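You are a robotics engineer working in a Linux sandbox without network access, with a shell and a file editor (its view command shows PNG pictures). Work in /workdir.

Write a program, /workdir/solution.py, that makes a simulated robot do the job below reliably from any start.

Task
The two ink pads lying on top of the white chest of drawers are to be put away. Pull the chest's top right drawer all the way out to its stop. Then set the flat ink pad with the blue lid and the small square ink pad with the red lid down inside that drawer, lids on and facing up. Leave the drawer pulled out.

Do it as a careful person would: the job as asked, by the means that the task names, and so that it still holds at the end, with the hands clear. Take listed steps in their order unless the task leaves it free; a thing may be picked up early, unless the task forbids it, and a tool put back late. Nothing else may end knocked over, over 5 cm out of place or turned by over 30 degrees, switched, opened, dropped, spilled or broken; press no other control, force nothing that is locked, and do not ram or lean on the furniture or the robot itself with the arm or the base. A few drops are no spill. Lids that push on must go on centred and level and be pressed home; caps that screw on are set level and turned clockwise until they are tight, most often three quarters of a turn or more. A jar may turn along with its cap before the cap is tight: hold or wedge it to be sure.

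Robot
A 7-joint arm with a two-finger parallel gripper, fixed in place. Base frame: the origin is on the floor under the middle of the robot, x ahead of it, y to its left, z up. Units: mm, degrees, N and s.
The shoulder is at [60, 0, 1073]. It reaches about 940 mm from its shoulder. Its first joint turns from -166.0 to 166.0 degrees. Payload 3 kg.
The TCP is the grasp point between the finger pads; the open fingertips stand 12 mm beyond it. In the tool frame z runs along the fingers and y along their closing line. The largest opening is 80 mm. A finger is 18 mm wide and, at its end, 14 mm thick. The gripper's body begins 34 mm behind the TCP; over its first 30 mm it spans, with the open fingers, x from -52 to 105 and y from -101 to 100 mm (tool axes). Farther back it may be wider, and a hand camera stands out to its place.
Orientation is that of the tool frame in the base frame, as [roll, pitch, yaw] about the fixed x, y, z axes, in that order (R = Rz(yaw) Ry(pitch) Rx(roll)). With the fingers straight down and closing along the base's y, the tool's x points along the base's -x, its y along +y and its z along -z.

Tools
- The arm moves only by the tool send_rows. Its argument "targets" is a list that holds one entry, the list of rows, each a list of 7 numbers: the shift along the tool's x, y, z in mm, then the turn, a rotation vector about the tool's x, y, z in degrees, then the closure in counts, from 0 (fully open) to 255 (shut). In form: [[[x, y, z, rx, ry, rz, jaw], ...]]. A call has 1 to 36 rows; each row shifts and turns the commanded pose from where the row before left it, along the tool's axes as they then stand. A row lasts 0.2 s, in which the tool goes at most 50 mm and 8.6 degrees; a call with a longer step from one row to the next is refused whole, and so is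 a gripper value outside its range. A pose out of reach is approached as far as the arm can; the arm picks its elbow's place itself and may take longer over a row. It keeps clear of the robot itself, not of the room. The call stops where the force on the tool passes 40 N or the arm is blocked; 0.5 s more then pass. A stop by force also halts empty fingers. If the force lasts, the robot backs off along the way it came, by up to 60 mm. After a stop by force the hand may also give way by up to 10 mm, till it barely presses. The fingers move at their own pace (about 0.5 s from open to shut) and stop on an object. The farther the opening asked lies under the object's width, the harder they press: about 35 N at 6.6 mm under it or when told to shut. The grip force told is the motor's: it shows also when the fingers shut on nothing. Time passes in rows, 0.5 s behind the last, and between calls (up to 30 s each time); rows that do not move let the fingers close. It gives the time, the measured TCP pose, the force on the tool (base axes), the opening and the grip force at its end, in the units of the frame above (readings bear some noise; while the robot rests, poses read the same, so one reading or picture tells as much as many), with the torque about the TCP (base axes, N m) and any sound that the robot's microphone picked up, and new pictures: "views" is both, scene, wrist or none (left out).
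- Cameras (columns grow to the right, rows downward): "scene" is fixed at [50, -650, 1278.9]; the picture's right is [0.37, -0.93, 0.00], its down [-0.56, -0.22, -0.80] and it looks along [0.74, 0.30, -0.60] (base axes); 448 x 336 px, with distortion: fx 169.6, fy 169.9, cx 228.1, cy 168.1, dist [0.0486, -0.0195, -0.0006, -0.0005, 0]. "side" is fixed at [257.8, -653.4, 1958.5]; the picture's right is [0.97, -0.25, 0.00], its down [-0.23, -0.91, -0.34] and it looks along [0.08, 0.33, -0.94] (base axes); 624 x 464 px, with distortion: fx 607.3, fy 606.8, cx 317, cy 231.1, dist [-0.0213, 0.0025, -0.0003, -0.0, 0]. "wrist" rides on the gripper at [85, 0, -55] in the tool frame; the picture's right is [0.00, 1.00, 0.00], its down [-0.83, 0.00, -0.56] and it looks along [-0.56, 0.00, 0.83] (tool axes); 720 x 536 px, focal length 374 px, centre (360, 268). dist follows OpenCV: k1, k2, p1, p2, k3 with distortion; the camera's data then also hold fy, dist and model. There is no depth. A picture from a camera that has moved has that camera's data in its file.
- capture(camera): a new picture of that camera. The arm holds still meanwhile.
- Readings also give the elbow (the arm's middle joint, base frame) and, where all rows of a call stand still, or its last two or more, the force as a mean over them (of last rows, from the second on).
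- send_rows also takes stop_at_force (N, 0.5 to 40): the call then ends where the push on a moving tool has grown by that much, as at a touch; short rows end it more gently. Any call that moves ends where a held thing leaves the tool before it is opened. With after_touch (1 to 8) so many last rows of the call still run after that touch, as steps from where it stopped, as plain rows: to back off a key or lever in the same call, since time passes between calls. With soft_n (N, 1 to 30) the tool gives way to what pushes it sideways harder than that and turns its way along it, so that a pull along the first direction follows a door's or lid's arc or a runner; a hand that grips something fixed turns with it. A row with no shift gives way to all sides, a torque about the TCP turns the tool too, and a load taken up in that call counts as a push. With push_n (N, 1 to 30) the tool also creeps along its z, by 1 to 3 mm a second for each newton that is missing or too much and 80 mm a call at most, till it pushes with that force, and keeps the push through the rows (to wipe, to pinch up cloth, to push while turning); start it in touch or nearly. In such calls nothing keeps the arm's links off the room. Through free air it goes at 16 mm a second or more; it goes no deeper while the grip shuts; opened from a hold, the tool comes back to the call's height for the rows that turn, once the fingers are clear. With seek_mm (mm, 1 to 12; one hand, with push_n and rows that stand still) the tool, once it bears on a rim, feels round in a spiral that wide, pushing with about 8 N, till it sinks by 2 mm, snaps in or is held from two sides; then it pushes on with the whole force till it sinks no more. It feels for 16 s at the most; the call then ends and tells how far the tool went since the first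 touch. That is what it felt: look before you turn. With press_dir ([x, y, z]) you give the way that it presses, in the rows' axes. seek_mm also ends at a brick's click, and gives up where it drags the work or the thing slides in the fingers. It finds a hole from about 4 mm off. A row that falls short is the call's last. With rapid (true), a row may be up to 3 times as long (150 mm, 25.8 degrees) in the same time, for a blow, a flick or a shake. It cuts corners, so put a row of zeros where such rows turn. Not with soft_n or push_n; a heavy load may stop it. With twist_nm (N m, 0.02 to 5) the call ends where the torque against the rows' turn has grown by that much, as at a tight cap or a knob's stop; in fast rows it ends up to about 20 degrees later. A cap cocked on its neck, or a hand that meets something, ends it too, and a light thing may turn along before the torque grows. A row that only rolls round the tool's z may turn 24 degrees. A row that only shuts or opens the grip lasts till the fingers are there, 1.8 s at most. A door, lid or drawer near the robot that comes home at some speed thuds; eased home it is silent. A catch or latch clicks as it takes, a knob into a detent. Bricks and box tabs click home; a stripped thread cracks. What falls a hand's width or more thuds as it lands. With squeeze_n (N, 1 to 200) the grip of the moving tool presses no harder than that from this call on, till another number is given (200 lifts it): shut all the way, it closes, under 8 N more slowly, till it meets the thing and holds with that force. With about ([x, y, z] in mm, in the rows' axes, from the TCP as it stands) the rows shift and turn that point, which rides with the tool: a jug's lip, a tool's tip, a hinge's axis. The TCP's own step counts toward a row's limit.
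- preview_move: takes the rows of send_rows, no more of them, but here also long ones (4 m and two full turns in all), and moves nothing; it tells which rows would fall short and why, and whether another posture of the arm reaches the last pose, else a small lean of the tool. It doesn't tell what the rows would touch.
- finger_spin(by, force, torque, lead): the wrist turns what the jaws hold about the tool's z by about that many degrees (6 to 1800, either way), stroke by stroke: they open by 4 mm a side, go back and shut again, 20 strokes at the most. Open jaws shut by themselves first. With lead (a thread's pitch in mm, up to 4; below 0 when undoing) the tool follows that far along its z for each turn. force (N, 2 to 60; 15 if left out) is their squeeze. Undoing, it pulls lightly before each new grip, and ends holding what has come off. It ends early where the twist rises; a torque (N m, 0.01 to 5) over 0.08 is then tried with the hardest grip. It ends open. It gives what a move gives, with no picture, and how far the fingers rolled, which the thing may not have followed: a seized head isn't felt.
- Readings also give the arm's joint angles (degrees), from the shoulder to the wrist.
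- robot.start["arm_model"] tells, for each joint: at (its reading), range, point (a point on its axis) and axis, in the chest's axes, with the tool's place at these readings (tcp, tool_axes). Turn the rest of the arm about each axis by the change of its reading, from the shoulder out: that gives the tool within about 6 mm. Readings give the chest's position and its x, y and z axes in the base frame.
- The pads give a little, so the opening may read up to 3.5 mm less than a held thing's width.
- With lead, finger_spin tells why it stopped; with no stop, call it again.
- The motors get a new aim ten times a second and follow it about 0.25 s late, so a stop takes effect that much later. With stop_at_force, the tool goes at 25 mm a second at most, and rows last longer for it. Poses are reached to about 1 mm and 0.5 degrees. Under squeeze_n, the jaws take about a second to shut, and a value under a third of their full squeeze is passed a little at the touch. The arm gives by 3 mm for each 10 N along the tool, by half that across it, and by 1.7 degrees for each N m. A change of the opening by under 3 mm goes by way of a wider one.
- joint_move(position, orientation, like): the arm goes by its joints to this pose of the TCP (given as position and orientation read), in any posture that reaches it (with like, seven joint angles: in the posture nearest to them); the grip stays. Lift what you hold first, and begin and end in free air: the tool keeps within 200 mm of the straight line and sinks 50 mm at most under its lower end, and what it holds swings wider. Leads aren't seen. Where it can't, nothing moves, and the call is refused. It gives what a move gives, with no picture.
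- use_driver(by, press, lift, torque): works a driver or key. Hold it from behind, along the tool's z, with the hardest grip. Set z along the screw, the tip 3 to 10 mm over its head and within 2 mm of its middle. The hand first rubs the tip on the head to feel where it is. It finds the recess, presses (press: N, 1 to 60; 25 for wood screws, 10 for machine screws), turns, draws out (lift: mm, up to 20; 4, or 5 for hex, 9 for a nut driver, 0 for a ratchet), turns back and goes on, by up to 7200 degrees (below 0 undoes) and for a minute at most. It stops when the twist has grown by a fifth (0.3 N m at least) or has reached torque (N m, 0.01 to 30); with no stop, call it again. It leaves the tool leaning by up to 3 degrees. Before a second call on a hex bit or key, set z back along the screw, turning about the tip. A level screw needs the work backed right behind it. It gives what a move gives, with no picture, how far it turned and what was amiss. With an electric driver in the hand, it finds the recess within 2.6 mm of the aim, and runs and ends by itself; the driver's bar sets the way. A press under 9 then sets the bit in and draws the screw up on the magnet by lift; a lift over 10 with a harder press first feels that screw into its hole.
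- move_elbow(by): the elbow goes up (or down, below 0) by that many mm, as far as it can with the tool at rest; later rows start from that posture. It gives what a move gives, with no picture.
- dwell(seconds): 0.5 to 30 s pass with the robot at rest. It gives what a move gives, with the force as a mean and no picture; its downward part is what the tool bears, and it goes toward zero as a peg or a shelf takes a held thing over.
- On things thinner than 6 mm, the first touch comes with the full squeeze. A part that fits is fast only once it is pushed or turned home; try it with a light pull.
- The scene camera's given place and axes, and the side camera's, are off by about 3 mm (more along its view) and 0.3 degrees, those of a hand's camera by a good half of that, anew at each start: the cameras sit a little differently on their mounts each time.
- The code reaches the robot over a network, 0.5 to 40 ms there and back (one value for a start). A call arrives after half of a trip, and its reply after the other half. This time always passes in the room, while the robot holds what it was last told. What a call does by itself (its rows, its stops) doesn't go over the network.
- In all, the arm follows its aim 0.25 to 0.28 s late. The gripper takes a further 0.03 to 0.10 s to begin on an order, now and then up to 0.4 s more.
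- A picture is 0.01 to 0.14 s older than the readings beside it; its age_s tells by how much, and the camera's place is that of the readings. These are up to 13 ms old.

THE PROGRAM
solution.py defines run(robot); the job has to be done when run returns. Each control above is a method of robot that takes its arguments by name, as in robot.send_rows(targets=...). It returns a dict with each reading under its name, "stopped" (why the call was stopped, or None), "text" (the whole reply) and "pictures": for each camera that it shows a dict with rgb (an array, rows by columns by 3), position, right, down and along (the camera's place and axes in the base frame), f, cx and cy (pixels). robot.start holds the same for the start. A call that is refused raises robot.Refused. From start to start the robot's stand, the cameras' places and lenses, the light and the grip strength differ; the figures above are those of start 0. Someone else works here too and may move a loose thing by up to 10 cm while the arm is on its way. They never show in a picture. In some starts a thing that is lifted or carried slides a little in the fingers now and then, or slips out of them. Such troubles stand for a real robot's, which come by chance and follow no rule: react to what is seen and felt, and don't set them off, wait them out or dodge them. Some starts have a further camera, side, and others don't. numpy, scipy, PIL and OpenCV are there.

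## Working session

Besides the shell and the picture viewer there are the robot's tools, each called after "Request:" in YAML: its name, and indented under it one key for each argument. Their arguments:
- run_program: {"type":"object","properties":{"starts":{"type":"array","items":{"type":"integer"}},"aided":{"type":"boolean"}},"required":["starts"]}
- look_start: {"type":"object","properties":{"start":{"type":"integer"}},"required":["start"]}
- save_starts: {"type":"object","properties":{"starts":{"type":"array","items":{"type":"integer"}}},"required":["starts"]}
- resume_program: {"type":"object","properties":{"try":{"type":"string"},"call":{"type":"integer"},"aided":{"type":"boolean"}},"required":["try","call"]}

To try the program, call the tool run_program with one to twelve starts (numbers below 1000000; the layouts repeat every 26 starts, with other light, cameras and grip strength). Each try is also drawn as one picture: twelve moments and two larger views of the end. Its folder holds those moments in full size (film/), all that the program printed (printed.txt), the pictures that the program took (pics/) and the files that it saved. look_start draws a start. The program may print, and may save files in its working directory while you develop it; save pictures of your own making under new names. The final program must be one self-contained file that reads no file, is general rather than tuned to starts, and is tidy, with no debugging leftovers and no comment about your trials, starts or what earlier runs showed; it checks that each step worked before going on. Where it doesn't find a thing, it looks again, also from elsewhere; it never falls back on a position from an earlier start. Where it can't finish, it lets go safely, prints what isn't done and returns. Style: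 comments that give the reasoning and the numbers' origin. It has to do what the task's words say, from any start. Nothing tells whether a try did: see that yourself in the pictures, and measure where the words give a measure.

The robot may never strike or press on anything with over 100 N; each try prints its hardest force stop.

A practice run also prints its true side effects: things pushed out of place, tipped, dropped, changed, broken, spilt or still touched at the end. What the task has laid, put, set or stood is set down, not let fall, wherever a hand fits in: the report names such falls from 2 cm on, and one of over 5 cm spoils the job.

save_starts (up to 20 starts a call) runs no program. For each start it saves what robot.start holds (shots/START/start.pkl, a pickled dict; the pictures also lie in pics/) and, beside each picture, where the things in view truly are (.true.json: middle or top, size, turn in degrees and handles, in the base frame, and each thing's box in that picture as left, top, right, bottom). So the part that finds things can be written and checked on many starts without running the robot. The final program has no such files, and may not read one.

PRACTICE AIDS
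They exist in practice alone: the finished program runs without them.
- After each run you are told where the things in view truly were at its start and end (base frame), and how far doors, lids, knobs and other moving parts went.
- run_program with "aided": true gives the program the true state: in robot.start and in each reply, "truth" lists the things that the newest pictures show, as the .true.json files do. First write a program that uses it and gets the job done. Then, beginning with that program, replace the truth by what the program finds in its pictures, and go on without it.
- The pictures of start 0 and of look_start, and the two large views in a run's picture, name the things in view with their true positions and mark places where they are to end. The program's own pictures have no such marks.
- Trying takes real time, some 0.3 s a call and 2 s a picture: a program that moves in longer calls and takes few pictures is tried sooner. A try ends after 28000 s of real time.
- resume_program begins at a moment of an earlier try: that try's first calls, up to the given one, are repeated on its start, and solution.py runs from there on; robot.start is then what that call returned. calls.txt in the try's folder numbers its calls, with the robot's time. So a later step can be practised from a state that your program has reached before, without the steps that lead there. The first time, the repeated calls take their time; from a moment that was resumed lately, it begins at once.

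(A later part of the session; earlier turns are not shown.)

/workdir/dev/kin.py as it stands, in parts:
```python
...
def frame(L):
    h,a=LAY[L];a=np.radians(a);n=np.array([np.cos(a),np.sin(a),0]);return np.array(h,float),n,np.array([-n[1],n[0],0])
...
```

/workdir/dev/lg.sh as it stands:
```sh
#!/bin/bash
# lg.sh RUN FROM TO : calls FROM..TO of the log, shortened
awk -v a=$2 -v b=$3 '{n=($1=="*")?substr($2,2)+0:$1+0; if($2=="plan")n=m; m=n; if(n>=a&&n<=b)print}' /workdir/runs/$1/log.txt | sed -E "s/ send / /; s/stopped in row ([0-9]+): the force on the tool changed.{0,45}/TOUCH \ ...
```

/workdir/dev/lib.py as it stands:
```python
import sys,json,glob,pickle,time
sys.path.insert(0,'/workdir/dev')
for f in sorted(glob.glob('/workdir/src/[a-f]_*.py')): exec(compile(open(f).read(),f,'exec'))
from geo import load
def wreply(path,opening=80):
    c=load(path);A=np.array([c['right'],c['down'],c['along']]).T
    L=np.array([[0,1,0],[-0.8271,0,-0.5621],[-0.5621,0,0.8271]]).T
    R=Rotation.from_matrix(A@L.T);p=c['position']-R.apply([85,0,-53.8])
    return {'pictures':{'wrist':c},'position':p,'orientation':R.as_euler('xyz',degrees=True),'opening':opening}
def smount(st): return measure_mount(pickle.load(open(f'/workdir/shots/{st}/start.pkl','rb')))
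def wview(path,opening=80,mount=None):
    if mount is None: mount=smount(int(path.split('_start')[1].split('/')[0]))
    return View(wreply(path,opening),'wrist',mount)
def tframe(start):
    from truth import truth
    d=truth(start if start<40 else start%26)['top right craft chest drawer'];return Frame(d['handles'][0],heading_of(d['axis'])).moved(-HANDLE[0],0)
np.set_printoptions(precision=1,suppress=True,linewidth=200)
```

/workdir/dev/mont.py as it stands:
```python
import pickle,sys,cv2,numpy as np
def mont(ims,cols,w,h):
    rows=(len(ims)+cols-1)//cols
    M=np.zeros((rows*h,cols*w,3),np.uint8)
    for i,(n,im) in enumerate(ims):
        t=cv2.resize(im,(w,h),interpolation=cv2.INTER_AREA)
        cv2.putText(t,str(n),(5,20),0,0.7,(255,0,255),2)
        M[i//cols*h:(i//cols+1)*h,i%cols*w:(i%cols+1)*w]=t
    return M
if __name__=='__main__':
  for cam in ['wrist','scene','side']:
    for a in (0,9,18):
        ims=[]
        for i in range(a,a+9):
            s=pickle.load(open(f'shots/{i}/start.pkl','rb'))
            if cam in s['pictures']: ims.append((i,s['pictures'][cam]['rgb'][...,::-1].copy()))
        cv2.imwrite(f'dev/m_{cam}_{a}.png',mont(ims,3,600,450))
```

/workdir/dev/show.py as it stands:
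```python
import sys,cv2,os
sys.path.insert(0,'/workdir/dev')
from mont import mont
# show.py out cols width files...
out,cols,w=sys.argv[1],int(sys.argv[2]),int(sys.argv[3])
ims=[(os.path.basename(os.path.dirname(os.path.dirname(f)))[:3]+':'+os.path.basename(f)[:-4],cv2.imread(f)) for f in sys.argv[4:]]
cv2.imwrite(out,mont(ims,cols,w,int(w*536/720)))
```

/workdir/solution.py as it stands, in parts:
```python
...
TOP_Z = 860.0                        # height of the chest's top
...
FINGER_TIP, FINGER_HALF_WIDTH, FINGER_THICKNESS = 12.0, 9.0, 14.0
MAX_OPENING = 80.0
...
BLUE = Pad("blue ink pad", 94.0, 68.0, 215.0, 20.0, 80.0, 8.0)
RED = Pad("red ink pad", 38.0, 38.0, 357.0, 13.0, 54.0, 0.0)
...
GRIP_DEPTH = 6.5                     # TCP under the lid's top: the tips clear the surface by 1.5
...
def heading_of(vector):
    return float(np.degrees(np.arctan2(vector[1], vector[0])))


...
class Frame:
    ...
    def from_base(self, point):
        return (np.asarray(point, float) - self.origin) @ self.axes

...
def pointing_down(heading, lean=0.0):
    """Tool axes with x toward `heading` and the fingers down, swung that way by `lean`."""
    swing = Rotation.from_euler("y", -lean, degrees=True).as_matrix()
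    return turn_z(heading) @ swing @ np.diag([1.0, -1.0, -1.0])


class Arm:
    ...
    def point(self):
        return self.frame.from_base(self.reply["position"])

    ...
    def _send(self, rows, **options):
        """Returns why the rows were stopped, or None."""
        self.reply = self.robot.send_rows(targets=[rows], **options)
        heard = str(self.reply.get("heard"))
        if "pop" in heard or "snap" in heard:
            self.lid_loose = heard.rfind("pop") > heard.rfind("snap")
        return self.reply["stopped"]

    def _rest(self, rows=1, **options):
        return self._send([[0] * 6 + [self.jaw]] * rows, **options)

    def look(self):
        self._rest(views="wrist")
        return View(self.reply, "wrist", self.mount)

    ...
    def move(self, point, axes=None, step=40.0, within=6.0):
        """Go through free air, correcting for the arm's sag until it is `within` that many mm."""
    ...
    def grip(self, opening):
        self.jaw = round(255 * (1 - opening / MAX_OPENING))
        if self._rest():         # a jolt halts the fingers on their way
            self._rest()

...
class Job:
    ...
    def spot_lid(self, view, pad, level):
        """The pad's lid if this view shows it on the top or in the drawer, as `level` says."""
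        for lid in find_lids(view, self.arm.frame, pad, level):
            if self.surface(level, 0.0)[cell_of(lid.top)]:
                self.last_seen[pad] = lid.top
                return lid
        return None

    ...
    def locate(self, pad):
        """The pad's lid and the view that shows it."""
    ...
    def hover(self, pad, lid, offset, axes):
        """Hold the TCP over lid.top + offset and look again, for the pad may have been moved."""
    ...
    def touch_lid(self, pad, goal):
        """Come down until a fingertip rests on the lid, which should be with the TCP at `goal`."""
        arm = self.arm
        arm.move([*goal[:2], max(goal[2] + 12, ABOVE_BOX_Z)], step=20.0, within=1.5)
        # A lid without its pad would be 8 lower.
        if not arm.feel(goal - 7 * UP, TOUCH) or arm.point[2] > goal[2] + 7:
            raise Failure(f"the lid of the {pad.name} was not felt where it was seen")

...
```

```bash
cd /workdir && for f in $(grep -lE "pop" runs/*/log.txt); do echo "== $f"; grep -nE "pop|snap" $f | sed -E "s/ q\[.*e\[[^]]*\]//" | cut -c1-230; grep -E "\[red lid|\[blue lid" $f | tail -1 | sed -E "s/.*e\[[^]]*\] +(\[|[a-z])/\1/" | cut -c1-250; done 2>/dev/null | head -120
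```

```text
== runs/009_start5/log.txt
118:89 send 1  t164.4 p[ -54.2 -102.3  874.3] F[-0.6, -0.3, 0.1] op 37.6  pop [blue [235.3 -69.7 707. ]] [red [ -54.6 -102.8  868. ]] [red lid [ -54.6 -102.8  874. ]] [blue lid [235.3 -69.7 713. ]]
[red lid [211.1  24.3 714. ]] [blue lid [234.6 -69.7 713. ]]
== runs/016_start18/log.txt
41:29 send 1  t116.5 p[ -42.3 -232.3  881.9] F[-0.3, 0.7, -0.4] op 67.3  pop [blue [ -38.9 -237.2  874. ]] [red [ -54.8 -105.2  867. ]] [blue lid [ -37.9 -237.2  880. ]] [red lid [ -54.8 -105.2  874. ]]
44:31 send 1  t118.3 p[ -41.9 -232.   881.7] F[-0.4, 0.0, -0.1] op 80.1  snap [blue [ -38.9 -237.2  874. ]] [red [ -54.8 -105.2  867. ]] [blue lid [ -37.9 -237.2  880. ]] [red lid [ -54.8 -105.2  874. ]]
[blue [ -27.8 -140.2  882. ]] [red [ -55.8 -104.2  867. ]] [blue lid [ -26.8 -142.2  887. ]] [red lid [ -55.8 -104.2  874. ]]
== runs/019_start16/log.txt
158:110 send 9  t264.2 p[101.3  -0.3 802.4] F[-0.9, 0.5, -0.6] op 37.7 stopped in row 4: the force on the tool passed its limit at 40 N (the readings are from af pop [blue [239.4 -69.7 707. ]] [red [101.8   0.7 796. ]] [red lid [1
163:113 send 1  t278.2 p[135.8  -0.2 734.2] F[0.3, 0.4, -0.7] op 53.9  snap [blue [239.4 -69.7 707. ]] [red [137.8  -0.1 726. ]] [red lid [137.1  -0.8 733. ]] [blue lid [239.4 -69.7 713. ]]
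[blue [239.4 -69.7 707. ]] [red [236.2  24.4 707. ]] [red lid [234.8  24.4 713. ]] [blue lid [239.4 -69.7 713. ]]
== runs/020_start30/log.txt
63:50 send 1  t98.2 p[ -55.4 -367.9  874.1] F[-0.6, -0.8, 0.4] op 68.0  pop [blue [ -55.3 -374.2  867. ]] [red [ -53.5 -104.   867. ]] [blue lid [ -55.3 -374.2  874. ]] [red lid [ -53.5 -104.   874. ]]
67:52 send 1  t99.9 p[ -55.5 -367.9  874. ] F[0.4, -0.4, 0.2] op 79.8  snap [blue [ -49.7 -374.1  867. ]] [red [ -53.5 -104.   867. ]] [blue lid [ -49.7 -374.1  874. ]] [red lid [ -53.5 -104.   874. ]]
89:68 send 1  t128.5 p[ -50.  -367.6  874.8] F[0.1, 0.6, -0.3] op 67.6  pop [blue [ -49.7 -374.1  867. ]] [red [ -53.5 -104.   867. ]] [blue lid [ -49.7 -374.1  874. ]] [red lid [ -53.5 -104.   874. ]]
93:70 send 1  t130.4 p[ -50.6 -367.8  874.8] F[-0.8, 0.2, 0.4] op 79.8  snap [blue [ -51.1 -374.1  867. ]] [red [ -53.5 -104.   867. ]] [blue lid [ -51.1 -374.1  874. ]] [red lid [ -53.5 -104.   874. ]]
[blue [232.7 -66.8 707. ]] [red [211.8  24.3 707. ]] [red lid [211.8  24.3 713. ]] [blue lid [232.7 -66.8 713. ]]
```

```bash
cd /workdir/runs/021_start100/pics && python3 ../../../dev/show.py /workdir/dev/v.png 4 400 113_wrist.png 116_wrist.png 118_wrist.png 134_wrist.png 136_wrist.png 145_wrist.png 147_wrist.png 151_wrist.png 159_wrist.png 165_wrist.png 172_wrist.png 184_wrist.png
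```

```text
(no output)
```

View /workdir/dev/v.png

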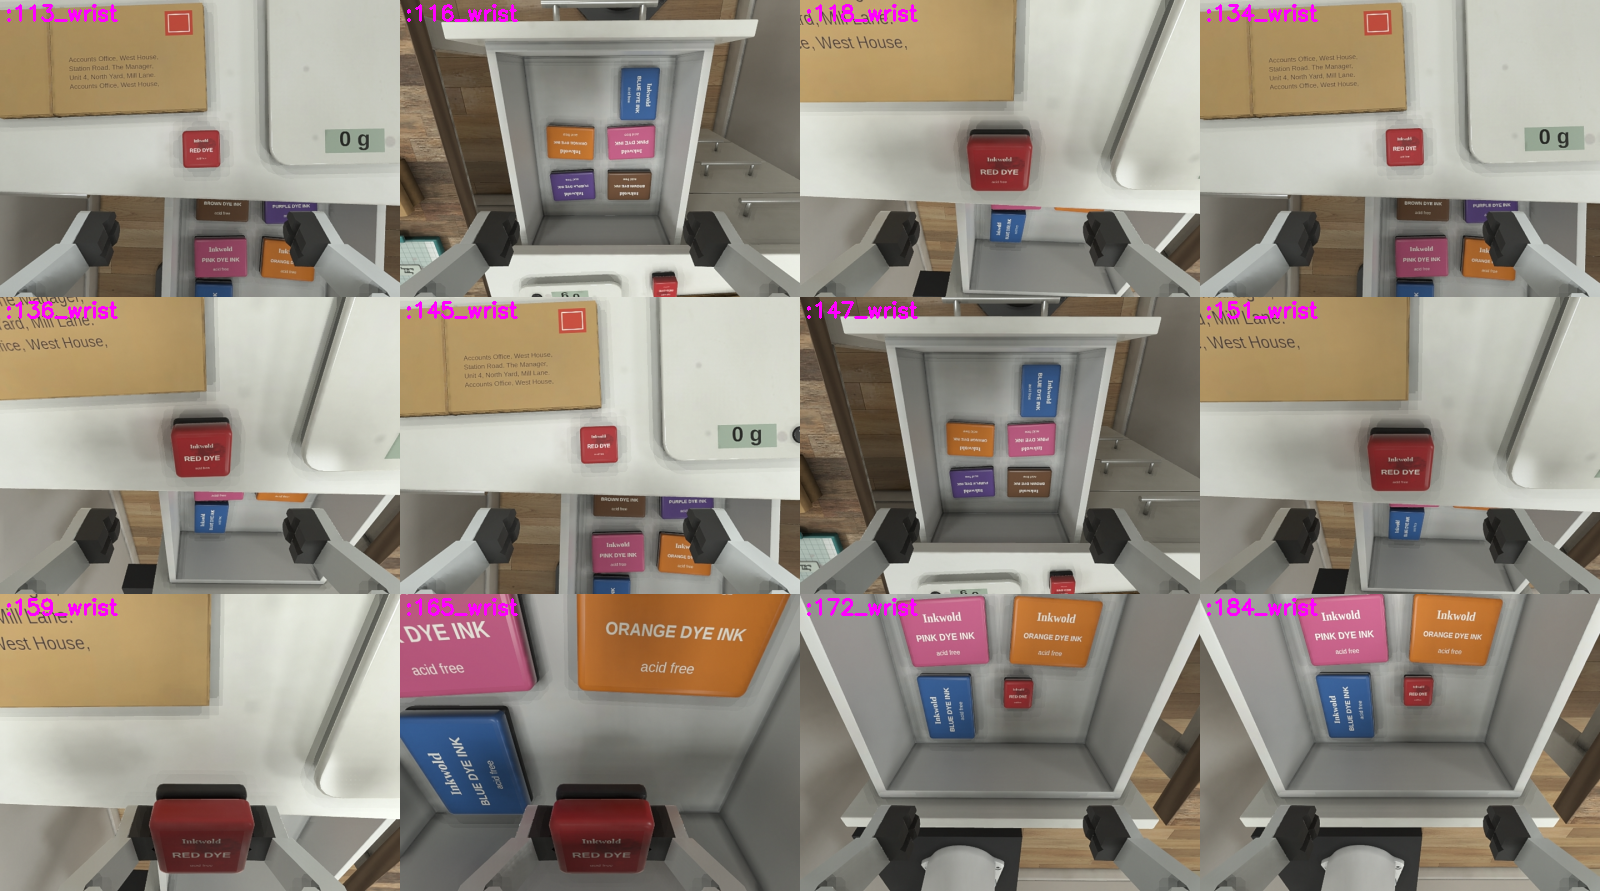

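```bash
cd /workdir && cat dev/mkexp2.sh; cat dev/exp2.py; cat dev/exp3.py; dev/lg.sh 009_start5 84 125 "s/ q\[.*e\[[^]]*\]//; s/\[blue[^]]*\]\]//g"
```

```text
#!/bin/bash
# mkexp2.sh EXPFILE RUN EXTRA : experiment with logging
cd /workdir; dev/mkexp.sh $1 $2 "$3"
python3 - $2 <<'PY'
import sys
exec(open('/workdir/dev/lib.py').read())
st=int(sys.argv[1].split('start')[1])
open('/workdir/solution.py','a').write(f"MOUNT=np.array({smount(st).tolist()})\nATTEMPTS=60\n"+open('/workdir/dev/tail.py').read())
PY

# experiment: let the pad go at chosen places, and see the program recover
_carry = Job.carry
def carry(self, pad, spot):
    arm = self.arm
    if not DROPS or DROPS[0][0] is not pad: return _carry(self, pad, spot)
    _, u, v, h = DROPS.pop(0)
    arm.lift(arm.point[2] + 40); s = self.slippage(pad)
    if u > 0:
        arm.move([-46, -80, 913], step=30.0); arm.move([u, v, 913], pointing_down(h), step=30.0); arm.move([u, v, 790], within=2)
        arm.feel([u, v, 710], 3); arm.grip(pad.opening); raise Failure('dropped')
    arm.move([u, v - 12, arm.point[2]], pointing_down(h), step=30.0)
    arm.move([u, v - 12, 913], pointing_down(h), step=30.0, within=2)
    arm.jaw = 0; arm.move([u, v + 20, 913], step=25.0)
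    arm.look()
    print('DROP', pad.name, u, v, h, 'slip', s, [(t['name'][-3:], arm.frame.from_base(t['centre'])) for t in arm.reply['truth'] if t['name'].startswith(pad.name[:4])])
    self.bumps = []
    raise Failure('dropped')
Job.carry = carry
def run(robot):
    job = Job(robot); job.arm.frame = FR; job.travel = 346.0; job.seen_at_stop = 344.0; job.arm.mount = MOUNT
    job.last_seen = {BLUE: np.array([-58., -374, 880]), RED: np.array([-56., -104, 880])}
    for pad in PADS:
        print(pad.name, job.put_away(pad, pad is BLUE))
    print(job.check())

# experiment: shift a pad to an awkward place, and see the program fetch it; it is then put back
def run(robot):
    job = Job(robot); arm = job.arm; arm.frame = FR; job.travel = 346.0; arm.mount = MOUNT
    job.last_seen = {BLUE: np.array([-58., -374, 880]), RED: np.array([-56., -104, 880])}
    for pad, way in SHIFTS:
        lid, view = job.locate(pad)
        far = max(np.linalg.norm(np.array(p) - arm.shoulder[:2]) for p in way) - np.linalg.norm((lid.top - arm.shoulder)[:2])
        global REACH
        keep = REACH; REACH -= max(far, 0) + 10
        job.slide(pad, lid, [np.array(p, float) for p in way]); REACH = keep
        job.last_seen[pad] = lid.top
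        arm.lift(CLEAR_Z)
    for pad in (BLUE, RED):
        print(pad.name, job.put_away(pad, pad is BLUE))
    print(job.check())
84 5 t157.9 p[ -54.6 -106.1 925.4] F[-0.5, -0.3, 0.6] op 79.9  [red lid [ -55.3 -103.5 874. ]]
85 1 look t158.6 p[ -54.6 -105.6 925.4] F[0.6, -0.6, 0.0] op 79.9  [red [ -55.3 -103.5 867. ]] [red lid [ -55.3 -103.5 874. ]] 
* @85 hover( red Lid([ -54.9 -104. 880. ],0.3,tilt 0.0) [-0. -0. 0.] ) -> Lid([ -54.9 -103.7 880. ],90.3,tilt 0.0)
86 1 t159.7 p[ -54.6 -105.5 925.4] F[0.2, -0.5, -0.9] op 54.0  [red [ -55.3 -103.5 867. ]] [red lid [ -55.3 -103.5 874. ]] 
87 2 t160.6 p[ -55.3 -103. 899.8] F[0.0, -0.2, 0.6] op 54.0  [red [ -55.3 -103.5 867. ]] [red lid [ -55.3 -103.5 874. ]] 
88 9 feel4 t163.0 p[ -54.2 -102.3 873.8] F[0.0, 0.3, 1.4] op 54.0  [red [ -55.3 -103.5 867. ]] [red lid [ -55.3 -103.5 874. ]] 
89 1 t164.4 p[ -54.2 -102.3 874.3] F[-0.6, -0.3, 0.1] op 37.6 pop  [red [ -54.6 -102.8 868. ]] [red lid [ -54.6 -102.8 874. ]] 
* @89 pick( red Lid([ -54.9 -104. 880. ],0.3,tilt 0.0) 180.3) -> None
90 2 t165.6 p[ -54.3 -103.5 916.2] F[-0.4, 0.4, 0.0] op 37.6  [red [ -55.3 -103.5 910. ]] [red lid [ -55.3 -103.5 916. ]] 
91 5 t167.1 p[-55.2 24.7 914.5] F[-0.4, -0.2, -0.7] op 37.6  [red [-56.2 24.5 908. ]] [red lid [-56.2 24.5 915. ]] 
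92 9 t169.5 p[215.2 23.5 911.9] F[0.0, 0.6, 0.2] op 37.6  [red [213.9 23.6 901. ]] [red lid [213.9 23.6 912. ]] 
93 5 t171.0 p[212.4 25.3 781.4] F[-0.3, -0.4, 0.3] op 37.6  [red [211.8 25.7 771. ]] [red lid [211.8 25.7 781. ]] 
94 1 t171.8 p[214.3 24.8 779.9] F[-1.1, -0.1, 0.1] op 37.6  [red [213.9 25. 769. ]] [red lid [213.9 25. 780. ]] 
95 1 look t172.5 p[214.1 24.8 780. ] F[0.5, 0.3, 0.1] op 37.6  [red [213.9 25. 769. ]] [red lid [213.9 25. 780. ]] 
* @95 held_lid( red) -> Lid([214.1 24.8 786. ],-179.9,tilt 0.1) rel [-0. -0. -6.]
96 25 feel3 t177.6 p[212.3 23.4 720.4] F[0.2, 0.1, -0.8] op 37.6  [red [211.1 23.6 710. ]] [red lid [211.1 23.6 720. ]] 
* @96 set_down( red [214. 24.]) !! the red ink pad did not come to stand
97 1 t178.5 p[212.3 23.4 720.5] F[0.2, 0.8, 0.0] op 79.9  [red [211.8 24.3 707. ]] [red lid [211.8 24.3 714. ]] 
98 9 t180.9 p[213.3 21.9 929.4] F[-0.3, 0.9, -0.8] op 79.9  [red [211.8 24.3 707. ]] [red lid [211.8 24.3 714. ]] 
99 1 t181.6 p[213.1 22.2 929.2] F[0.2, 0.8, -0.1] op 79.9  [red [211.8 24.3 707. ]] [red lid [211.8 24.3 714. ]] 
100 1 t182.4 p[213.1 22.1 930.7] F[-0.8, 0.4, -0.2] op 79.9  [red [211.8 24.3 707. ]] [red lid [211.8 24.3 714. ]] 
101 7 t184.3 p[ -15.5 -97.5 1002.7] F[0.0, -0.8, -0.5] op 79.9  [red [211.8 24.3 707. ]]  [red lid [211.8 24.3 714. ]]
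102 1 look t185.1 p[ -15.3 -99.3 1002.1] F[0.6, -0.2, -0.2] op 79.9  [red [211.8 24.3 707. ]]
103 28 t191.3 p[ 149.7 -185.2 1168.9] F[0.2, -0.1, 0.3] op 79.9  [red [211.8 24.3 707. ]]
104 1 look t192.0 p[ 149.8 -185.6 1168.8] F[-0.3, -0.3, 0.1] op 79.9  [red [211.8 24.3 707. ]]
* @104 survey() -> F([599.9 481.7],224.88)
105 28 t198.4 p[-59.9 -96.9 997.8] F[-0.3, -0.7, 0.3] op 79.9  [red [211.8 24.4 707. ]]
106 1 look t199.2 p[-60.5 -96.7 997.6] F[-0.1, -0.2, 0.1] op 79.9 
107 6 t201.0 p[ -58. -334.3 1002.3] F[0.9, -0.7, 0.1] op 79.9 
108 1 look t201.7 p[ -58.3 -334.2 1001.9] F[0.1, 0.0, -0.1] op 79.9 
109 11 t204.9 p[-59.3 94.1 996.2] F[0.0, 0.0, -0.3] op 79.9 [red lid [211.8 24.4 714. ]] 
110 1 look t205.6 p[-59.3 93.8 996.1] F[-0.4, 0.3, 0.8] op 79.9 
* @110 locate( red) !! the red ink pad was not found
111 1 t206.4 p[-59.3 93.8 996.1] F[0.7, -0.3, -0.3] op 79.9 
112 1 t207.2 p[-59.3 93.8 996.1] F[-0.6, 0.4, -0.1] op 79.9 
113 26 t212.9 p[ 149.1 -186.5 1170.5] F[0.5, 1.1, 0.2] op 79.9 
114 1 look t213.7 p[ 149.5 -186.8 1170.9] F[0.4, 0.2, 0.4] op 79.9  [red [211.8 24.4 707. ]]
* @114 survey() -> F([599.7 481.5],224.90)
115 28 t220.8 p[ -59.8 -96.8 1000.7] F[0.1, 0.1, -0.5] op 79.9  [red [211.5 24.3 707. ]]
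116 1 look t221.6 p[ -59.8 -96.8 1000.7] F[-1.0, 0.0, -0.1] op 79.9 
117 6 t223.5 p[ -58.6 -335.5 999. ] F[-0.5, -0.1, 0.8] op 79.9 
118 1 look t225.0 p[ -59.2 -334.8 999.3] F[0.2, 0.5, -0.1] op 79.9 
119 11 t227.8 p[ -59.7 93.4 1000.7] F[0.0, -0.2, 0.5] op 79.9 [red lid [211.5 24.3 714. ]] 
120 1 look t228.6 p[ -60.2 94.1 1000.6] F[-0.2, 0.9, 0.2] op 79.9 
* @120 locate( red) !! the red ink pad was not found
121 1 t229.4 p[ -60.2 94.1 1000.7] F[-0.2, -0.3, -0.3] op 79.9 
122 1 t230.1 p[ -60.2 94.1 1000.7] F[-0.1, 0.4, -0.2] op 79.9 
123 26 t236.0 p[ 147.9 -188.3 1168.1] F[-0.1, -0.1, -0.1] op 79.9 
124 1 look t236.8 p[ 148.1 -188.2 1168. ] F[-0.5, -0.5, 0.1] op 79.9  [red [211.5 24.3 707. ]]
* @124 survey() -> F([599.8 481.6],224.89)
125 28 t243.2 p[-60.6 -97.4 999.3] F[0.8, -0.3, -0.1] op 79.9  [red [211.7 24.3 707. ]]
```

```bash
cd /workdir && dev/lg.sh 023_start100 72 115 "s/ q\[.*e\[[^]]*\]//; s/\[blue[^]]*\]\]//g"; grep find_chest runs/023_start100/log.txt
```

```text
72 8 t134.6 p[236.8 -24.2 928. ] F[0.7, -0.9, -0.2] op 79.8  [red [ -53.8 -104.5 867. ]]  [red lid [ -53.8 -104.5 874. ]]
73 1 t135.3 p[236.7 -24. 927.9] F[1.1, 1.0, 0.1] op 79.8  [red [ -53.8 -104.5 867. ]]  [red lid [ -53.8 -104.5 874. ]]
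74 1 t136.1 p[235.7 -23.8 930.4] F[0.6, 0.7, -0.3] op 79.8  [red [ -53.8 -104.5 867. ]]  [red lid [ -53.8 -104.5 874. ]]
75 1 t136.8 p[217.5 -0.8 930.7] F[0.2, 0.4, 0.8] op 79.8  [red [ -53.8 -104.5 867. ]]  [red lid [ -53.8 -104.5 874. ]]
76 1 look t137.5 p[217.7 -1.1 930.2] F[-0.3, 0.3, -1.3] op 79.8  [red [ -53.8 -104.5 867. ]]  [red lid [ -53.8 -104.5 874. ]]
* @76 locate( blu) -> (Lid([235.2 -73. 719. ],-179.7,tilt 0.0) )
* @76 room_beside( blu Lid([235.2 -73. 719. ],-179.7,tilt 0.0) -1) -> 0.0
* @76 put_away( blu) -> True
77 1 t138.6 p[217.7 -1.1 930.2] F[-0.1, -1.3, 0.3] op 79.8  [red [ -53.8 -104.5 867. ]]  [red lid [ -53.8 -104.5 874. ]]
78 7 t140.8 p[ -16.8 -102.4 999. ] F[0.4, 0.7, -0.6] op 79.8  [red [ -53.8 -104.5 867. ]] [red lid [ -53.8 -104.5 874. ]] 
79 1 look t141.6 p[ -16.7 -102.9 998.9] F[-1.0, -0.8, 0.7] op 79.8  [red [ -53.8 -104.5 867. ]] [red lid [ -53.8 -104.5 874. ]]
* @79 locate( red) -> (Lid([ -52.9 -104.1 880. ],90.1,tilt 0.0) )
* plan -> (180.1 ())
80 26 t147.8 p[ 209.9 -2.2 1041.3] F[-0.6, -0.2, 0.0] op 79.8  [red [ -53.8 -104.5 867. ]] [red lid [ -53.8 -104.5 874. ]] 
81 1 look t148.5 p[ 209.8 -2.3 1041.4] F[0.2, -0.4, 0.4] op 79.8  [red [ -53.8 -104.5 867. ]] [red lid [ -53.8 -104.5 874. ]] 
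* @81 see_drawer() -> ( 344.0)
* @81 choose_spot( red 1) -> [214. 24.]
82 25 t154.4 p[ -53.3 -104.2 926.7] F[0.7, -0.1, 0.1] op 79.8  [red [ -53.8 -104.5 867. ]] [red lid [ -53.8 -104.5 874. ]]
83 1 look t155.2 p[ -53.3 -104.1 927. ] F[-0.5, 0.9, -0.2] op 79.8  [red [ -53.8 -104.5 867. ]] [red lid [ -53.8 -104.5 874. ]] 
* @83 hover( red Lid([ -52.9 -104.1 880. ],90.1,tilt 0.0) [-0. -0. 0.] ) -> Lid([ -52.9 -104.5 880. ],90.2,tilt 0.0)
84 1 t156.4 p[ -53.3 -104.1 927.1] F[0.5, 0.3, -0.1] op 54.0  [red [ -53.8 -104.5 867. ]] [red lid [ -53.8 -104.5 874. ]] 
85 2 t157.3 p[ -53.9 -104. 899.2] F[0.2, 0.0, 0.3] op 54.0  [red [ -53.8 -104.5 867. ]] [red lid [ -53.8 -104.5 874. ]] 
86 1 t158.0 p[ -52.8 -105.1 898.7] F[0.3, -0.6, 0.3] op 54.0  [red [ -53.8 -104.5 867. ]] [red lid [ -53.8 -104.5 874. ]] 
87 11 {'stop_at_force': 3.0} t161.0 p[ -52.1 -104.2 872.3] F[-0.9, 0.4, -0.4] op 54.0 TOUCH 11 blue [233.2 -73.3 707. ]] [red [ -53.8 -104.5 867. ]] [red lid [ -53.8 -104.5 874. ]] 
88 1 t161.7 p[ -52.1 -104.2 873.5] F[0.5, -0.2, -0.4] op 54.0  [red [ -53.8 -104.5 867. ]] [red lid [ -53.8 -104.5 874. ]] 
89 1 t163.1 p[ -52. -104.2 873.4] F[-0.3, -1.3, -0.1] op 37.6  [red [ -53.8 -104.5 868. ]] [red lid [ -53.8 -104.5 874. ]] 
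* @89 pick( red Lid([ -52.9 -104.1 880. ],90.1,tilt 0.0) 180.1) -> None
90 2 t164.0 p[ -52.8 -103.4 913.5] F[0.0, -0.4, -0.2] op 37.6  [red [ -54.8 -103.5 908. ]] [red lid [ -54.8 -103.5 914. ]] 
91 1 look t164.8 p[ -52.5 -104.3 913.2] F[0.0, -0.8, -0.9] op 37.6  [red [ -53.8 -104.5 908. ]] [red lid [ -53.8 -104.5 914. ]] 
* @91 slippage( red) -> [0. 0.]
92 1 t165.5 p[ -45.7 -103.6 912.8] F[0.5, 0.0, 0.3] op 37.6  [red [ -47.8 -103.5 907. ]] [red lid [ -47.8 -103.5 913. ]] 
93 1 t166.2 p[-46.1 -80.5 912.7] F[0.5, 0.4, 0.4] op 37.6  [red [-47.8 -80.5 907. ]] [red lid [-47.8 -80.5 913. ]] 
94 10 t168.8 p[214.8 25.6 912.8] F[-0.6, -0.1, 0.5] op 37.6  [red [213.2 25.7 907. ]] [red lid [213.2 25.7 913. ]] 
95 5 t170.3 p[214.1 22.6 780.3] F[-0.4, -1.5, -0.6] op 37.6  [red [212.2 22.7 774. ]] [red lid [212.2 22.7 781. ]] 
96 1 look t171.0 p[213.7 22.8 779.6] F[0.3, 0.4, -0.5] op 37.6  [red [212.2 22.7 774. ]] [red lid [212.2 22.7 780. ]] 
* @96 slippage( red) -> [0. 0.]
97 25 {'stop_at_force': 3.0} t176.6 p[212.6 24.8 712.5] F[-0.1, 0.6, 0.6] op 37.6 TOUCH 25 blue [233.2 -73.3 707. ]] [red [211.2 24.7 707. ]] [red lid [211.2 24.7 713. ]] 
98 1 t177.5 p[212.7 24.8 712.5] F[-0.5, -0.8, 1.1] op 53.7  [red [211.2 24.7 707. ]] [red lid [211.2 24.7 713. ]] 
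* @98 carry( red [214. 24.]) -> None
* @98 fetch( red Lid([ -52.9 -104.1 880. ],90.1,tilt 0.0) 1) -> None
99 9 t179.8 p[214.3 21.9 930. ] F[-0.1, 0.5, 0.2] op 53.7  [red [211.2 24.7 707. ]] [red lid [211.2 24.7 713. ]] 
100 1 t180.7 p[213.2 22.2 930.3] F[0.2, 0.2, 0.6] op 79.8  [red [211.2 24.7 707. ]] [red lid [211.2 24.7 713. ]] 
101 1 t181.4 p[194. 0. 928.9] F[0.7, -0.2, -0.1] op 79.8  [red [211.2 24.7 707. ]] [red lid [211.2 24.7 713. ]] 
102 1 look t182.2 p[194.3 0.3 929. ] F[0.5, 0.4, 0.9] op 79.8  [red [211.2 24.7 707. ]] [red lid [211.2 24.7 713. ]] 
* @102 locate( red) -> (Lid([213.7 25.2 719. ],90.0,tilt 0.0) )
103 1 t183.1 p[211.9 25.4 930.7] F[0.2, 0.3, 0.1] op 79.8  [red [211.2 24.7 707. ]] [red lid [211.2 24.7 713. ]] 
104 1 t184.2 p[212. 25.3 930.6] F[-0.5, 0.4, 1.0] op 0.0  [red [211.2 24.7 707. ]] [red lid [211.2 24.7 713. ]] 
105 8 t186.3 p[214.1 24.5 781.2] F[0.0, 0.4, 0.0] op 0.0  [red [211.2 24.7 707. ]] [red lid [211.2 24.7 713. ]] 
106 20 {'stop_at_force': 3.0} t190.7 p[213.5 24.8 731.1] F[0.5, 0.5, 1.6] op 0.0 TOUCH 19 blue [233.2 -73.3 707. ]] [red [210.2 24.7 707. ]] [red lid [210.2 24.7 713. ]] 
* @106 touch_lid( red [213.7 25. 731. ]) -> None
107 4 {'push_n': 12.0} t192.0 p[212.5 25. 730.8] F[0.2, 0.3, 10.0] op 0.0  [red [209.2 25.7 707. ]] [red lid [209.2 25.7 713. ]] 
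* @107 press_home( red Lid([213.7 25.2 719. ],90.0,tilt 0.0) 0.0) -> None
108 8 t194.1 p[214.6 26.9 924.7] F[-0.7, -0.3, -0.3] op 0.0  [red [209.2 25.7 707. ]] [red lid [209.2 25.7 713. ]] 
109 1 t194.8 p[210.4 24.2 929.6] F[0.2, 0.4, 1.3] op 0.0  [red [209.2 25.7 707. ]] [red lid [209.2 25.7 713. ]] 
110 1 t195.9 p[210.2 24.2 930. ] F[0.2, 0.6, 0.0] op 80.1  [red [209.2 25.7 707. ]] [red lid [209.2 25.7 713. ]] 
111 1 t196.7 p[194.7 -0.5 930.2] F[0.7, 0.2, 0.2] op 80.1  [red [209.2 25.7 707. ]] [red lid [209.2 25.7 713. ]] 
112 1 look t197.4 p[194.9 -0.2 930.1] F[-0.7, -0.1, -0.8] op 80.1  [red [209.2 25.7 707. ]] [red lid [209.2 25.7 713. ]] 
* @112 locate( red) -> (Lid([211.8 25.7 719. ],89.8,tilt 0.0) )
* @112 put_away( red) -> True
113 25 t203.1 p[ 209.7 0.6 1040.9] F[-0.1, -0.3, -0.1] op 80.1  [red [209.2 25.7 707. ]] [red lid [209.2 25.7 713. ]] 
114 join t205.1 p[ 209.5 0.3 1040.5] F[1.0, 0.0, -0.3] op 80.1  [red [209.2 25.7 707. ]] [red lid [209.2 25.7 713. ]] 
115 1 look t205.8 p[ 209.5 0.6 1041.2] F[-0.1, 0.8, -0.7] op 80.1  [red [209.2 25.7 707. ]] [red lid [209.2 25.7 713. ]] 
* @115 see_drawer() -> ( 344.2)
* @115 check() -> ()
* @6 find_chest() -> None F([666.2 -84.4],179.96)
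```

```bash
cd /workdir && cat dev/mkexp.sh; grep -n "def smount" -A8 dev/lib.py; cat > dev/exp4.py <<'EOF'

# experiment: pop the lid on purpose, then press with rising force and listen
def state(arm, tag, pad):
    arm._rest(views="wrist") if tag.endswith('!') else None
    t = {x['name']: x for x in arm.reply.get('truth') or []}
    key = 'red ink cube' if pad is RED else 'blue ink pad'
    s = ' '.join(f"{arm.frame.from_base(t[k]['centre'])} y{t[k]['yaw']} t{t[k]['tilt']}" for k in (key, key + ' lid') if k in t)
    print(tag, 'z%.1f' % arm.point[2], 'Fz', arm.reply['force'][2], 'op', arm.opening, arm.reply.get('heard') or '', 'LOOSE' if arm.lid_loose else '', s)
def run(robot):
    job = Job(robot); arm = job.arm; arm.frame = FR; job.travel = 346.0; arm.mount = MOUNT
    pad = PAD
    job.last_seen = {BLUE: np.array([-58., -374, 880]), RED: np.array([-56., -104, 880])}
    lid, view = job.locate(pad)
    done = 0
    for dz, dy, turn in TRIALS:
        lid = job.hover(pad, lid, np.zeros(3), pointing_down(180))
        axes = lid.axes @ pointing_down(90 * round((180 - heading_of(lid.axes[:, 0])) / 90) + turn)
        goal = lid.top + axes @ [0, dy, GRIP_DEPTH + dz]
        arm.grip(MAX_OPENING)
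        arm.move(goal, axes, within=1.0)
        arm.grip(0); state(arm, f'close {dz} {dy} {turn}', pad)
        if arm.lid_loose and LIFT:
            arm.move(arm.point + [0, 0, LIFT]); state(arm, ' lifted', pad)
        arm.grip(MAX_OPENING)
        if arm.lid_loose or arm.reply.get('heard'): state(arm, ' opened', pad)
        arm.move(arm.point + [0, 0, 50])
        lid = job.spot_lid(arm.look(), pad, TOP_Z) or job.locate(pad)[0]
        if arm.lid_loose:
            arm.grip(0)
            job.touch_lid(pad, lid.top + [0, 0, FINGER_TIP]); state(arm, ' touch', pad)
            for f in FORCES:
                arm._rest(4, push_n=f); state(arm, f' press {f}', pad)
                if not arm.lid_loose: break
            arm.move(arm.point + [0, 0, 40]); state(arm, ' off', pad)
            arm.grip(MAX_OPENING); state(arm, ' open!', pad)
            done += 1
            if arm.lid_loose or done >= 4: break
EOF
dev/mkexp2.sh dev/exp4.py 023_start100 "PAD=RED;LIFT=0;FORCES=[5,8,12,12,16,20,25,30];TRIALS=[(dz,dy,t) for dz in (0,0.8,1.4) for dy,t in ((0,0),(6,0),(-10,0),(0,6),(4,-10))]"; tail -5 solution.py
```

```text
#!/bin/bash
# mkexp.sh EXPFILE RUN EXTRA
cd /workdir; cat src/[a-f]_*.py $1 > solution.py
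python3 - "$2" "$3" <<'PY'
import re,sys
l=[x for x in open(f'/workdir/runs/{sys.argv[1]}/log.txt') if 'find_chest' in x][0]
m=re.search(r'F\(\[\s*(\S+)\s+(\S+)\s*\],(\S+)\)',l)
open('/workdir/solution.py','a').write(f"FR=Frame(({m[1]},{m[2]}),{m[3]})\n{sys.argv[2]}\n")
PY
10:def smount(st): return measure_mount(pickle.load(open(f'/workdir/shots/{st}/start.pkl','rb')))
11-def wview(path,opening=80,mount=None):
12-    if mount is None: mount=smount(int(path.split('_start')[1].split('/')[0]))
13-    return View(wreply(path,opening),'wrist',mount)
14-def tframe(start):
15-    from truth import truth
16-    d=truth(start if start<40 else start%26)['top right craft chest drawer'];return Frame(d['handles'][0],heading_of(d['axis'])).moved(-HANDLE[0],0)
17-np.set_printoptions(precision=1,suppress=True,linewidth=200)
            arm.grip(MAX_OPENING); state(arm, ' open!', pad)
            done += 1
            if arm.lid_loose or done >= 4: break
FR=Frame((666.2,-84.4),179.96)
PAD=RED;LIFT=0;FORCES=[5,8,12,12,16,20,25,30];TRIALS=[(dz,dy,t) for dz in (0,0.8,1.4) for dy,t in ((0,0),(6,0),(-10,0),(0,6),(4,-10))]Traceback (most recent call last):
  File "<stdin>", line 4, in <module>
  File "<string>", line 10, in smount
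FileNotFoundError: [Errno 2] No such file or directory: '/workdir/shots/100/start.pkl'
```

Request:
resume_program:
  try: "023_start100"
  call: 77
  aided: true

```text
start 100: the program crashed; ended at 141 s after 0 calls; force stops 0; side effects: none; picture: runs/024_start100/film.png
truly, at the start (base frame, mm): top right craft chest drawer middle [827.0, -84.0, 735.0], slid to 0.0 (shut 0.0, open 343.0); blue ink pad middle [722.0, 290.0, 867.0], turned -90.0 degrees; red ink cube middle [720.0, 20.0, 867.0], turned -90.0 degrees; red ink cube lid middle [720.0, 20.0, 874.0], turned -90.0 degrees
truly, at the end (base frame, mm): top right craft chest drawer middle [484.0, -84.0, 735.0], slid to 343.0 (shut 0.0, open 343.0); blue ink pad middle [433.0, -12.0, 707.0], turned 0.0 degrees; top right craft chest drawer inside top [541.0, -84.0, 699.0], turned -90.0 degrees; red ink cube middle [720.0, 20.0, 867.0], turned -90.0 degrees; blue ink pad lid middle [433.0, -12.0, 713.0], turned 0.0 degrees; pink ink pad lid middle [526.0, -22.0, 713.0], turned -87.0 degrees; orange ink pad lid middle [526.0, -144.0, 713.0], turned -93.0 degrees; pink ink pad middle [526.0, -22.0, 707.0], turned -87.0 degrees; orange ink pad middle [526.0, -144.0, 707.0], turned -93.0 degrees; brown ink pad lid middle [626.0, -22.0, 713.0], turned -90.0 degrees; purple ink pad lid middle [626.0, -144.0, 713.0], turned -87.0 degrees; brown ink pad middle [626.0, -22.0, 707.0], turned -90.0 degrees; red ink cube lid middle [720.0, 20.0, 874.0], turned -90.0 degrees; kitchen scale tare button middle [737.0, -189.0, 879.0], slid to -0.0 (shut 0.0, open 2.0); kitchen scale middle [820.0, -130.0, 869.0], turned -87.0 degrees; gift box lid middle [575.0, -460.0, 816.0], turned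 -84.0 degrees
truly, parts that move: top right craft chest drawer slides from 0 (shut) to 343 (open) mm: 0 at the start, 0 to 343 on the way, 343 at the end; kitchen scale tare button slides from 0 (shut) to 2 (open) mm: -0 at the start, -0 to -0 on the way, -0 at the end; second right craft chest drawer slides from 0 (shut) to 343 (open) mm: 0 at the start, 0 to 0 on the way, 0 at the end; stamp press lid turns from 0 (shut) to 178 (open) degrees: -0 at the start, -0 to -0 on the way, -0 at the end; top left craft chest drawer slides from 0 (shut) to 343 (open) mm: 0 at the start, 0 to 0 on the way, 0 at the end; third right craft chest drawer slides from 0 (shut) to 343 (open) mm: 0 at the start, 0 to 0 on the way, 0 at the end; second left craft chest drawer slides from 0 (shut) to 343 (open) mm: 0 at the start, 0 to 0 on the way, 0 at the end
Traceback (most recent call last):
  File "solution.py", line 1135, in run
    job = Job(robot); arm = job.arm; arm.frame = FR; job.travel = 346.0; arm.mount = MOUNT
  File "solution.py", line 669, in __init__
    self.arm = Arm(robot)
               ~~~^^^^^^^
  File "solution.py", line 524, in __init__
    self.mount = measure_mount(robot.start)
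                 ~~~~~~~~~~~~~^^^^^^^^^^^^^
  File "solution.py", line 168, in measure_mount
    view = View(reply, "wrist")
  File "solution.py", line 105, in __init__
    data = reply["pictures"][camera]
           ~~~~~~~~~~~~~~~~~^^^^^^^^
KeyError: 'wrist'
```

Request:
save_starts:
  starts: [100]

```text
shots/100: start.pkl, pics/000_scene.true.json, pics/000_wrist.true.json, pics/000_side.true.json
```

```bash
cd /workdir && dev/mkexp2.sh dev/exp4.py 023_start100 "PAD=RED;LIFT=0;FORCES=[5,8,12,12,16,20,25,30];TRIALS=[(dz,dy,t) for dz in (0,0.8,1.4) for dy,t in ((0,0),(6,0),(-10,0),(0,6),(4,-10))]"; grep -n "^MOUNT" solution.py
```

```text
1165:MOUNT=np.array([82.31133947619047, -0.7954740052910112, -49.791590962962964])
```

Request:
resume_program:
  try: "023_start100"
  call: 76
  aided: true

```text
start 100: the program ran to its end; ended at 268 s after 135 calls; force stops 1, the hardest at 40 N; side effects: none; picture: runs/026_start100/film.png
truly, at the start (base frame, mm): top right craft chest drawer middle [827.0, -84.0, 735.0], slid to 0.0 (shut 0.0, open 343.0); blue ink pad middle [722.0, 290.0, 867.0], turned -90.0 degrees; red ink cube middle [720.0, 20.0, 867.0], turned -90.0 degrees; red ink cube lid middle [720.0, 20.0, 874.0], turned -90.0 degrees
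truly, at the end (base frame, mm): top right craft chest drawer middle [484.0, -84.0, 735.0], slid to 343.0 (shut 0.0, open 343.0); blue ink pad middle [433.0, -12.0, 707.0], turned 0.0 degrees; top right craft chest drawer inside top [541.0, -84.0, 699.0], turned -90.0 degrees; red ink cube middle [715.0, 18.0, 867.0], turned -106.0 degrees; red ink cube lid middle [715.0, 18.0, 874.0], turned -106.0 degrees; bundle of envelopes middle [810.0, 130.0, 867.0], turned -86.0 degrees; kitchen scale middle [820.0, -130.0, 869.0], turned -87.0 degrees; kitchen scale tare button middle [737.0, -189.0, 879.0], slid to -0.0 (shut 0.0, open 2.0); brown ink pad lid middle [626.0, -22.0, 713.0], turned -90.0 degrees; brown ink pad middle [626.0, -22.0, 707.0], turned -90.0 degrees; purple ink pad lid middle [626.0, -144.0, 713.0], turned -87.0 degrees; pink ink pad lid middle [526.0, -22.0, 713.0], turned -87.0 degrees; pink ink pad middle [526.0, -22.0, 707.0], turned -87.0 degrees; art brush middle [980.0, 180.0, 865.0], turned -82.0 degrees; orange ink pad lid middle [526.0, -144.0, 713.0], turned -93.0 degrees; tape dispenser middle [1030.0, -70.0, 896.0], turned -85.0 degrees
truly, parts that move: top right craft chest drawer slides from 0 (shut) to 343 (open) mm: 0 at the start, 0 to 343 on the way, 343 at the end; kitchen scale tare button slides from 0 (shut) to 2 (open) mm: -0 at the start, -0 to -0 on the way, -0 at the end; second right craft chest drawer slides from 0 (shut) to 343 (open) mm: 0 at the start, 0 to 0 on the way, 0 at the end; stamp press lid turns from 0 (shut) to 178 (open) degrees: -0 at the start, -0 to -0 on the way, -0 at the end; top left craft chest drawer slides from 0 (shut) to 343 (open) mm: 0 at the start, 0 to 0 on the way, 0 at the end; third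 right craft chest drawer slides from 0 (shut) to 343 (open) mm: 0 at the start, 0 to 0 on the way, 0 at the end; second left craft chest drawer slides from 0 (shut) to 343 (open) mm: 0 at the start, 0 to 0 on the way, 0 at the end
close 0 0 0 z873.0 Fz 0.9 op 37.6   [ -53.7 -105.4  868. ] y-90.0 t0 [ -53.7 -105.4  874. ] y-90.0 t0
close 0 6 0 z873.8 Fz 0.1 op 37.5   [-52.7 -99.4 868. ] y-91.0 t0 [-52.7 -99.4 875. ] y-91.0 t0
close 0 -10 0 z874.5 Fz 1.3 op 37.8   [ -53.7 -109.4  867. ] y-91.0 t0 [ -53.7 -109.4  874. ] y-91.0 t0
close 0 0 6 z873.5 Fz -0.8 op 38.8   [ -53.7 -108.4  868. ] y-90.0 t0 [ -53.7 -108.4  874. ] y-90.0 t0
close 0 4 -10 z873.5 Fz 0.0 op 39.1   [ -52.7 -103.4  868. ] y-95.0 t0 [ -52.7 -103.4  874. ] y-95.0 t0
close 0.8 0 0 z873.1 Fz -0.2 op 37.9   [ -52.7 -104.4  867. ] y-95.0 t0 [ -52.7 -104.4  874. ] y-95.0 t0
close 0.8 6 0 z872.4 Fz 0.4 op 37.6   [-51.7 -98.4 868. ] y-95.0 t0 [-51.7 -98.4 874. ] y-95.0 t0
close 0.8 -10 0 z872.4 Fz 0.1 op 37.7   [ -53.7 -108.4  867. ] y-96.0 t0 [ -53.7 -108.4  874. ] y-96.0 t0
close 0.8 0 6 z872.3 Fz -0.2 op 39.2   [ -53.7 -108.4  868. ] y-95.0 t0 [ -53.7 -108.4  874. ] y-95.0 t0
close 0.8 4 -10 z872.3 Fz 0.2 op 38.7   [ -51.7 -103.4  868. ] y-101.0 t0 [ -51.7 -103.4  874. ] y-101.0 t0
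close 1.4 0 0 z872.3 Fz 4.4 op 37.6   [ -51.7 -103.4  868. ] y-101.0 t0 [ -51.7 -103.4  874. ] y-101.0 t0
close 1.4 6 0 z872.4 Fz -0.1 op 37.6   [-50.7 -96.4 868. ] y-101.0 t0 [-50.7 -96.4 874. ] y-101.0 t0
close 1.4 -10 0 z872.3 Fz 2.4 op 37.7   [ -51.7 -106.4  867. ] y-102.0 t0 [ -51.7 -106.4  874. ] y-102.0 t0
close 1.4 0 6 z872.3 Fz 2.8 op 38.5   [ -51.7 -106.4  867. ] y-101.0 t0 [ -51.7 -106.4  874. ] y-101.0 t0
close 1.4 4 -10 z872.3 Fz 3.3 op 39.1   [ -48.7 -102.4  867. ] y-106.0 t0 [ -48.7 -102.4  874. ] y-106.0 t0
```

```bash
cd /workdir && cat > dev/exp5.py <<'EOF'

# experiment: pop the lid on purpose, then press with rising force and listen
def measure_mount(reply): return None
def state(arm, tag, pad):
    arm._rest(views="wrist") if tag.endswith('!') else None
    t = {x['name']: x for x in arm.reply.get('truth') or []}
    key = 'red ink cube' if pad is RED else 'blue ink pad'
    s = ' '.join(f"{arm.frame.from_base(t[k]['centre'])} y{t[k]['yaw']} t{t[k]['tilt']}" for k in (key, key + ' lid') if k in t)
    print(tag, 'z%.1f' % arm.point[2], 'F', arm.reply['force'], 'op', arm.opening, arm.reply.get('heard') or '', 'LOOSE' if arm.lid_loose else '', s)
def seat(job, pad):
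    arm = job.arm
    arm.move(arm.point + [0, 0, 50], pointing_down(180))
    lid = job.spot_lid(arm.look(), pad, TOP_Z) or job.locate(pad)[0]
    state(arm, ' seen', pad)
    if arm.lid_loose:
        arm.grip(0)
        job.touch_lid(pad, lid.top + [0, 0, FINGER_TIP]); state(arm, ' touch', pad)
        for f in FORCES:
            arm._rest(4, push_n=f); state(arm, f' press {f}', pad)
            if not arm.lid_loose: break
        arm.move(arm.point + [0, 0, 40]); state(arm, ' off', pad)
        arm.grip(MAX_OPENING); state(arm, ' open!', pad)
    return lid
def run(robot):
    job = Job(robot); arm = job.arm; arm.frame = FR; job.travel = 346.0; arm.mount = MOUNT
    pad = PAD
    job.last_seen = {BLUE: np.array([-58., -374, 880]), RED: np.array([-56., -104, 880])}
    lid, view = job.locate(pad)
    for depth, rows in TRIALS:
        lid = job.hover(pad, lid, np.zeros(3), pointing_down(180))
        axes = lid.axes @ pointing_down(90 * round((180 - heading_of(lid.axes[:, 0])) / 90))
        arm.grip(MAX_OPENING)
        arm.move(lid.top + axes @ [0, 0, depth], axes, within=1.0)
        arm.grip(0); state(arm, f'close {depth} {rows}', pad)
        arm._rest(4, push_n=25)
        for sign in (1, 1, 1, -1, -1, -1):
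            arm._send([[*(sign * np.array(rows, float)).tolist(), arm.jaw]] * 1, push_n=30); state(arm, '  work', pad)
            if arm.lid_loose: break
        arm.move(arm.point + [0, 0, 9], axes)
        arm.grip(MAX_OPENING); state(arm, ' opened', pad)
        lid = seat(job, pad)
        if arm.lid_loose: break
EOF
dev/mkexp2.sh dev/exp5.py 023_start100 "PAD=RED;FORCES=[5,8,12,12,16,20,25,30];TRIALS=[(-3,[0,0,0,0,0,8]),(-3,[0,0,0,4,0,0]),(-3,[0,0,0,0,4,0]),(-3,[0,8,0,0,0,0])]"; grep -n "^MOUNT" solution.py
```

```text
1170:MOUNT=np.array([82.31133947619047, -0.7954740052910112, -49.791590962962964])
```

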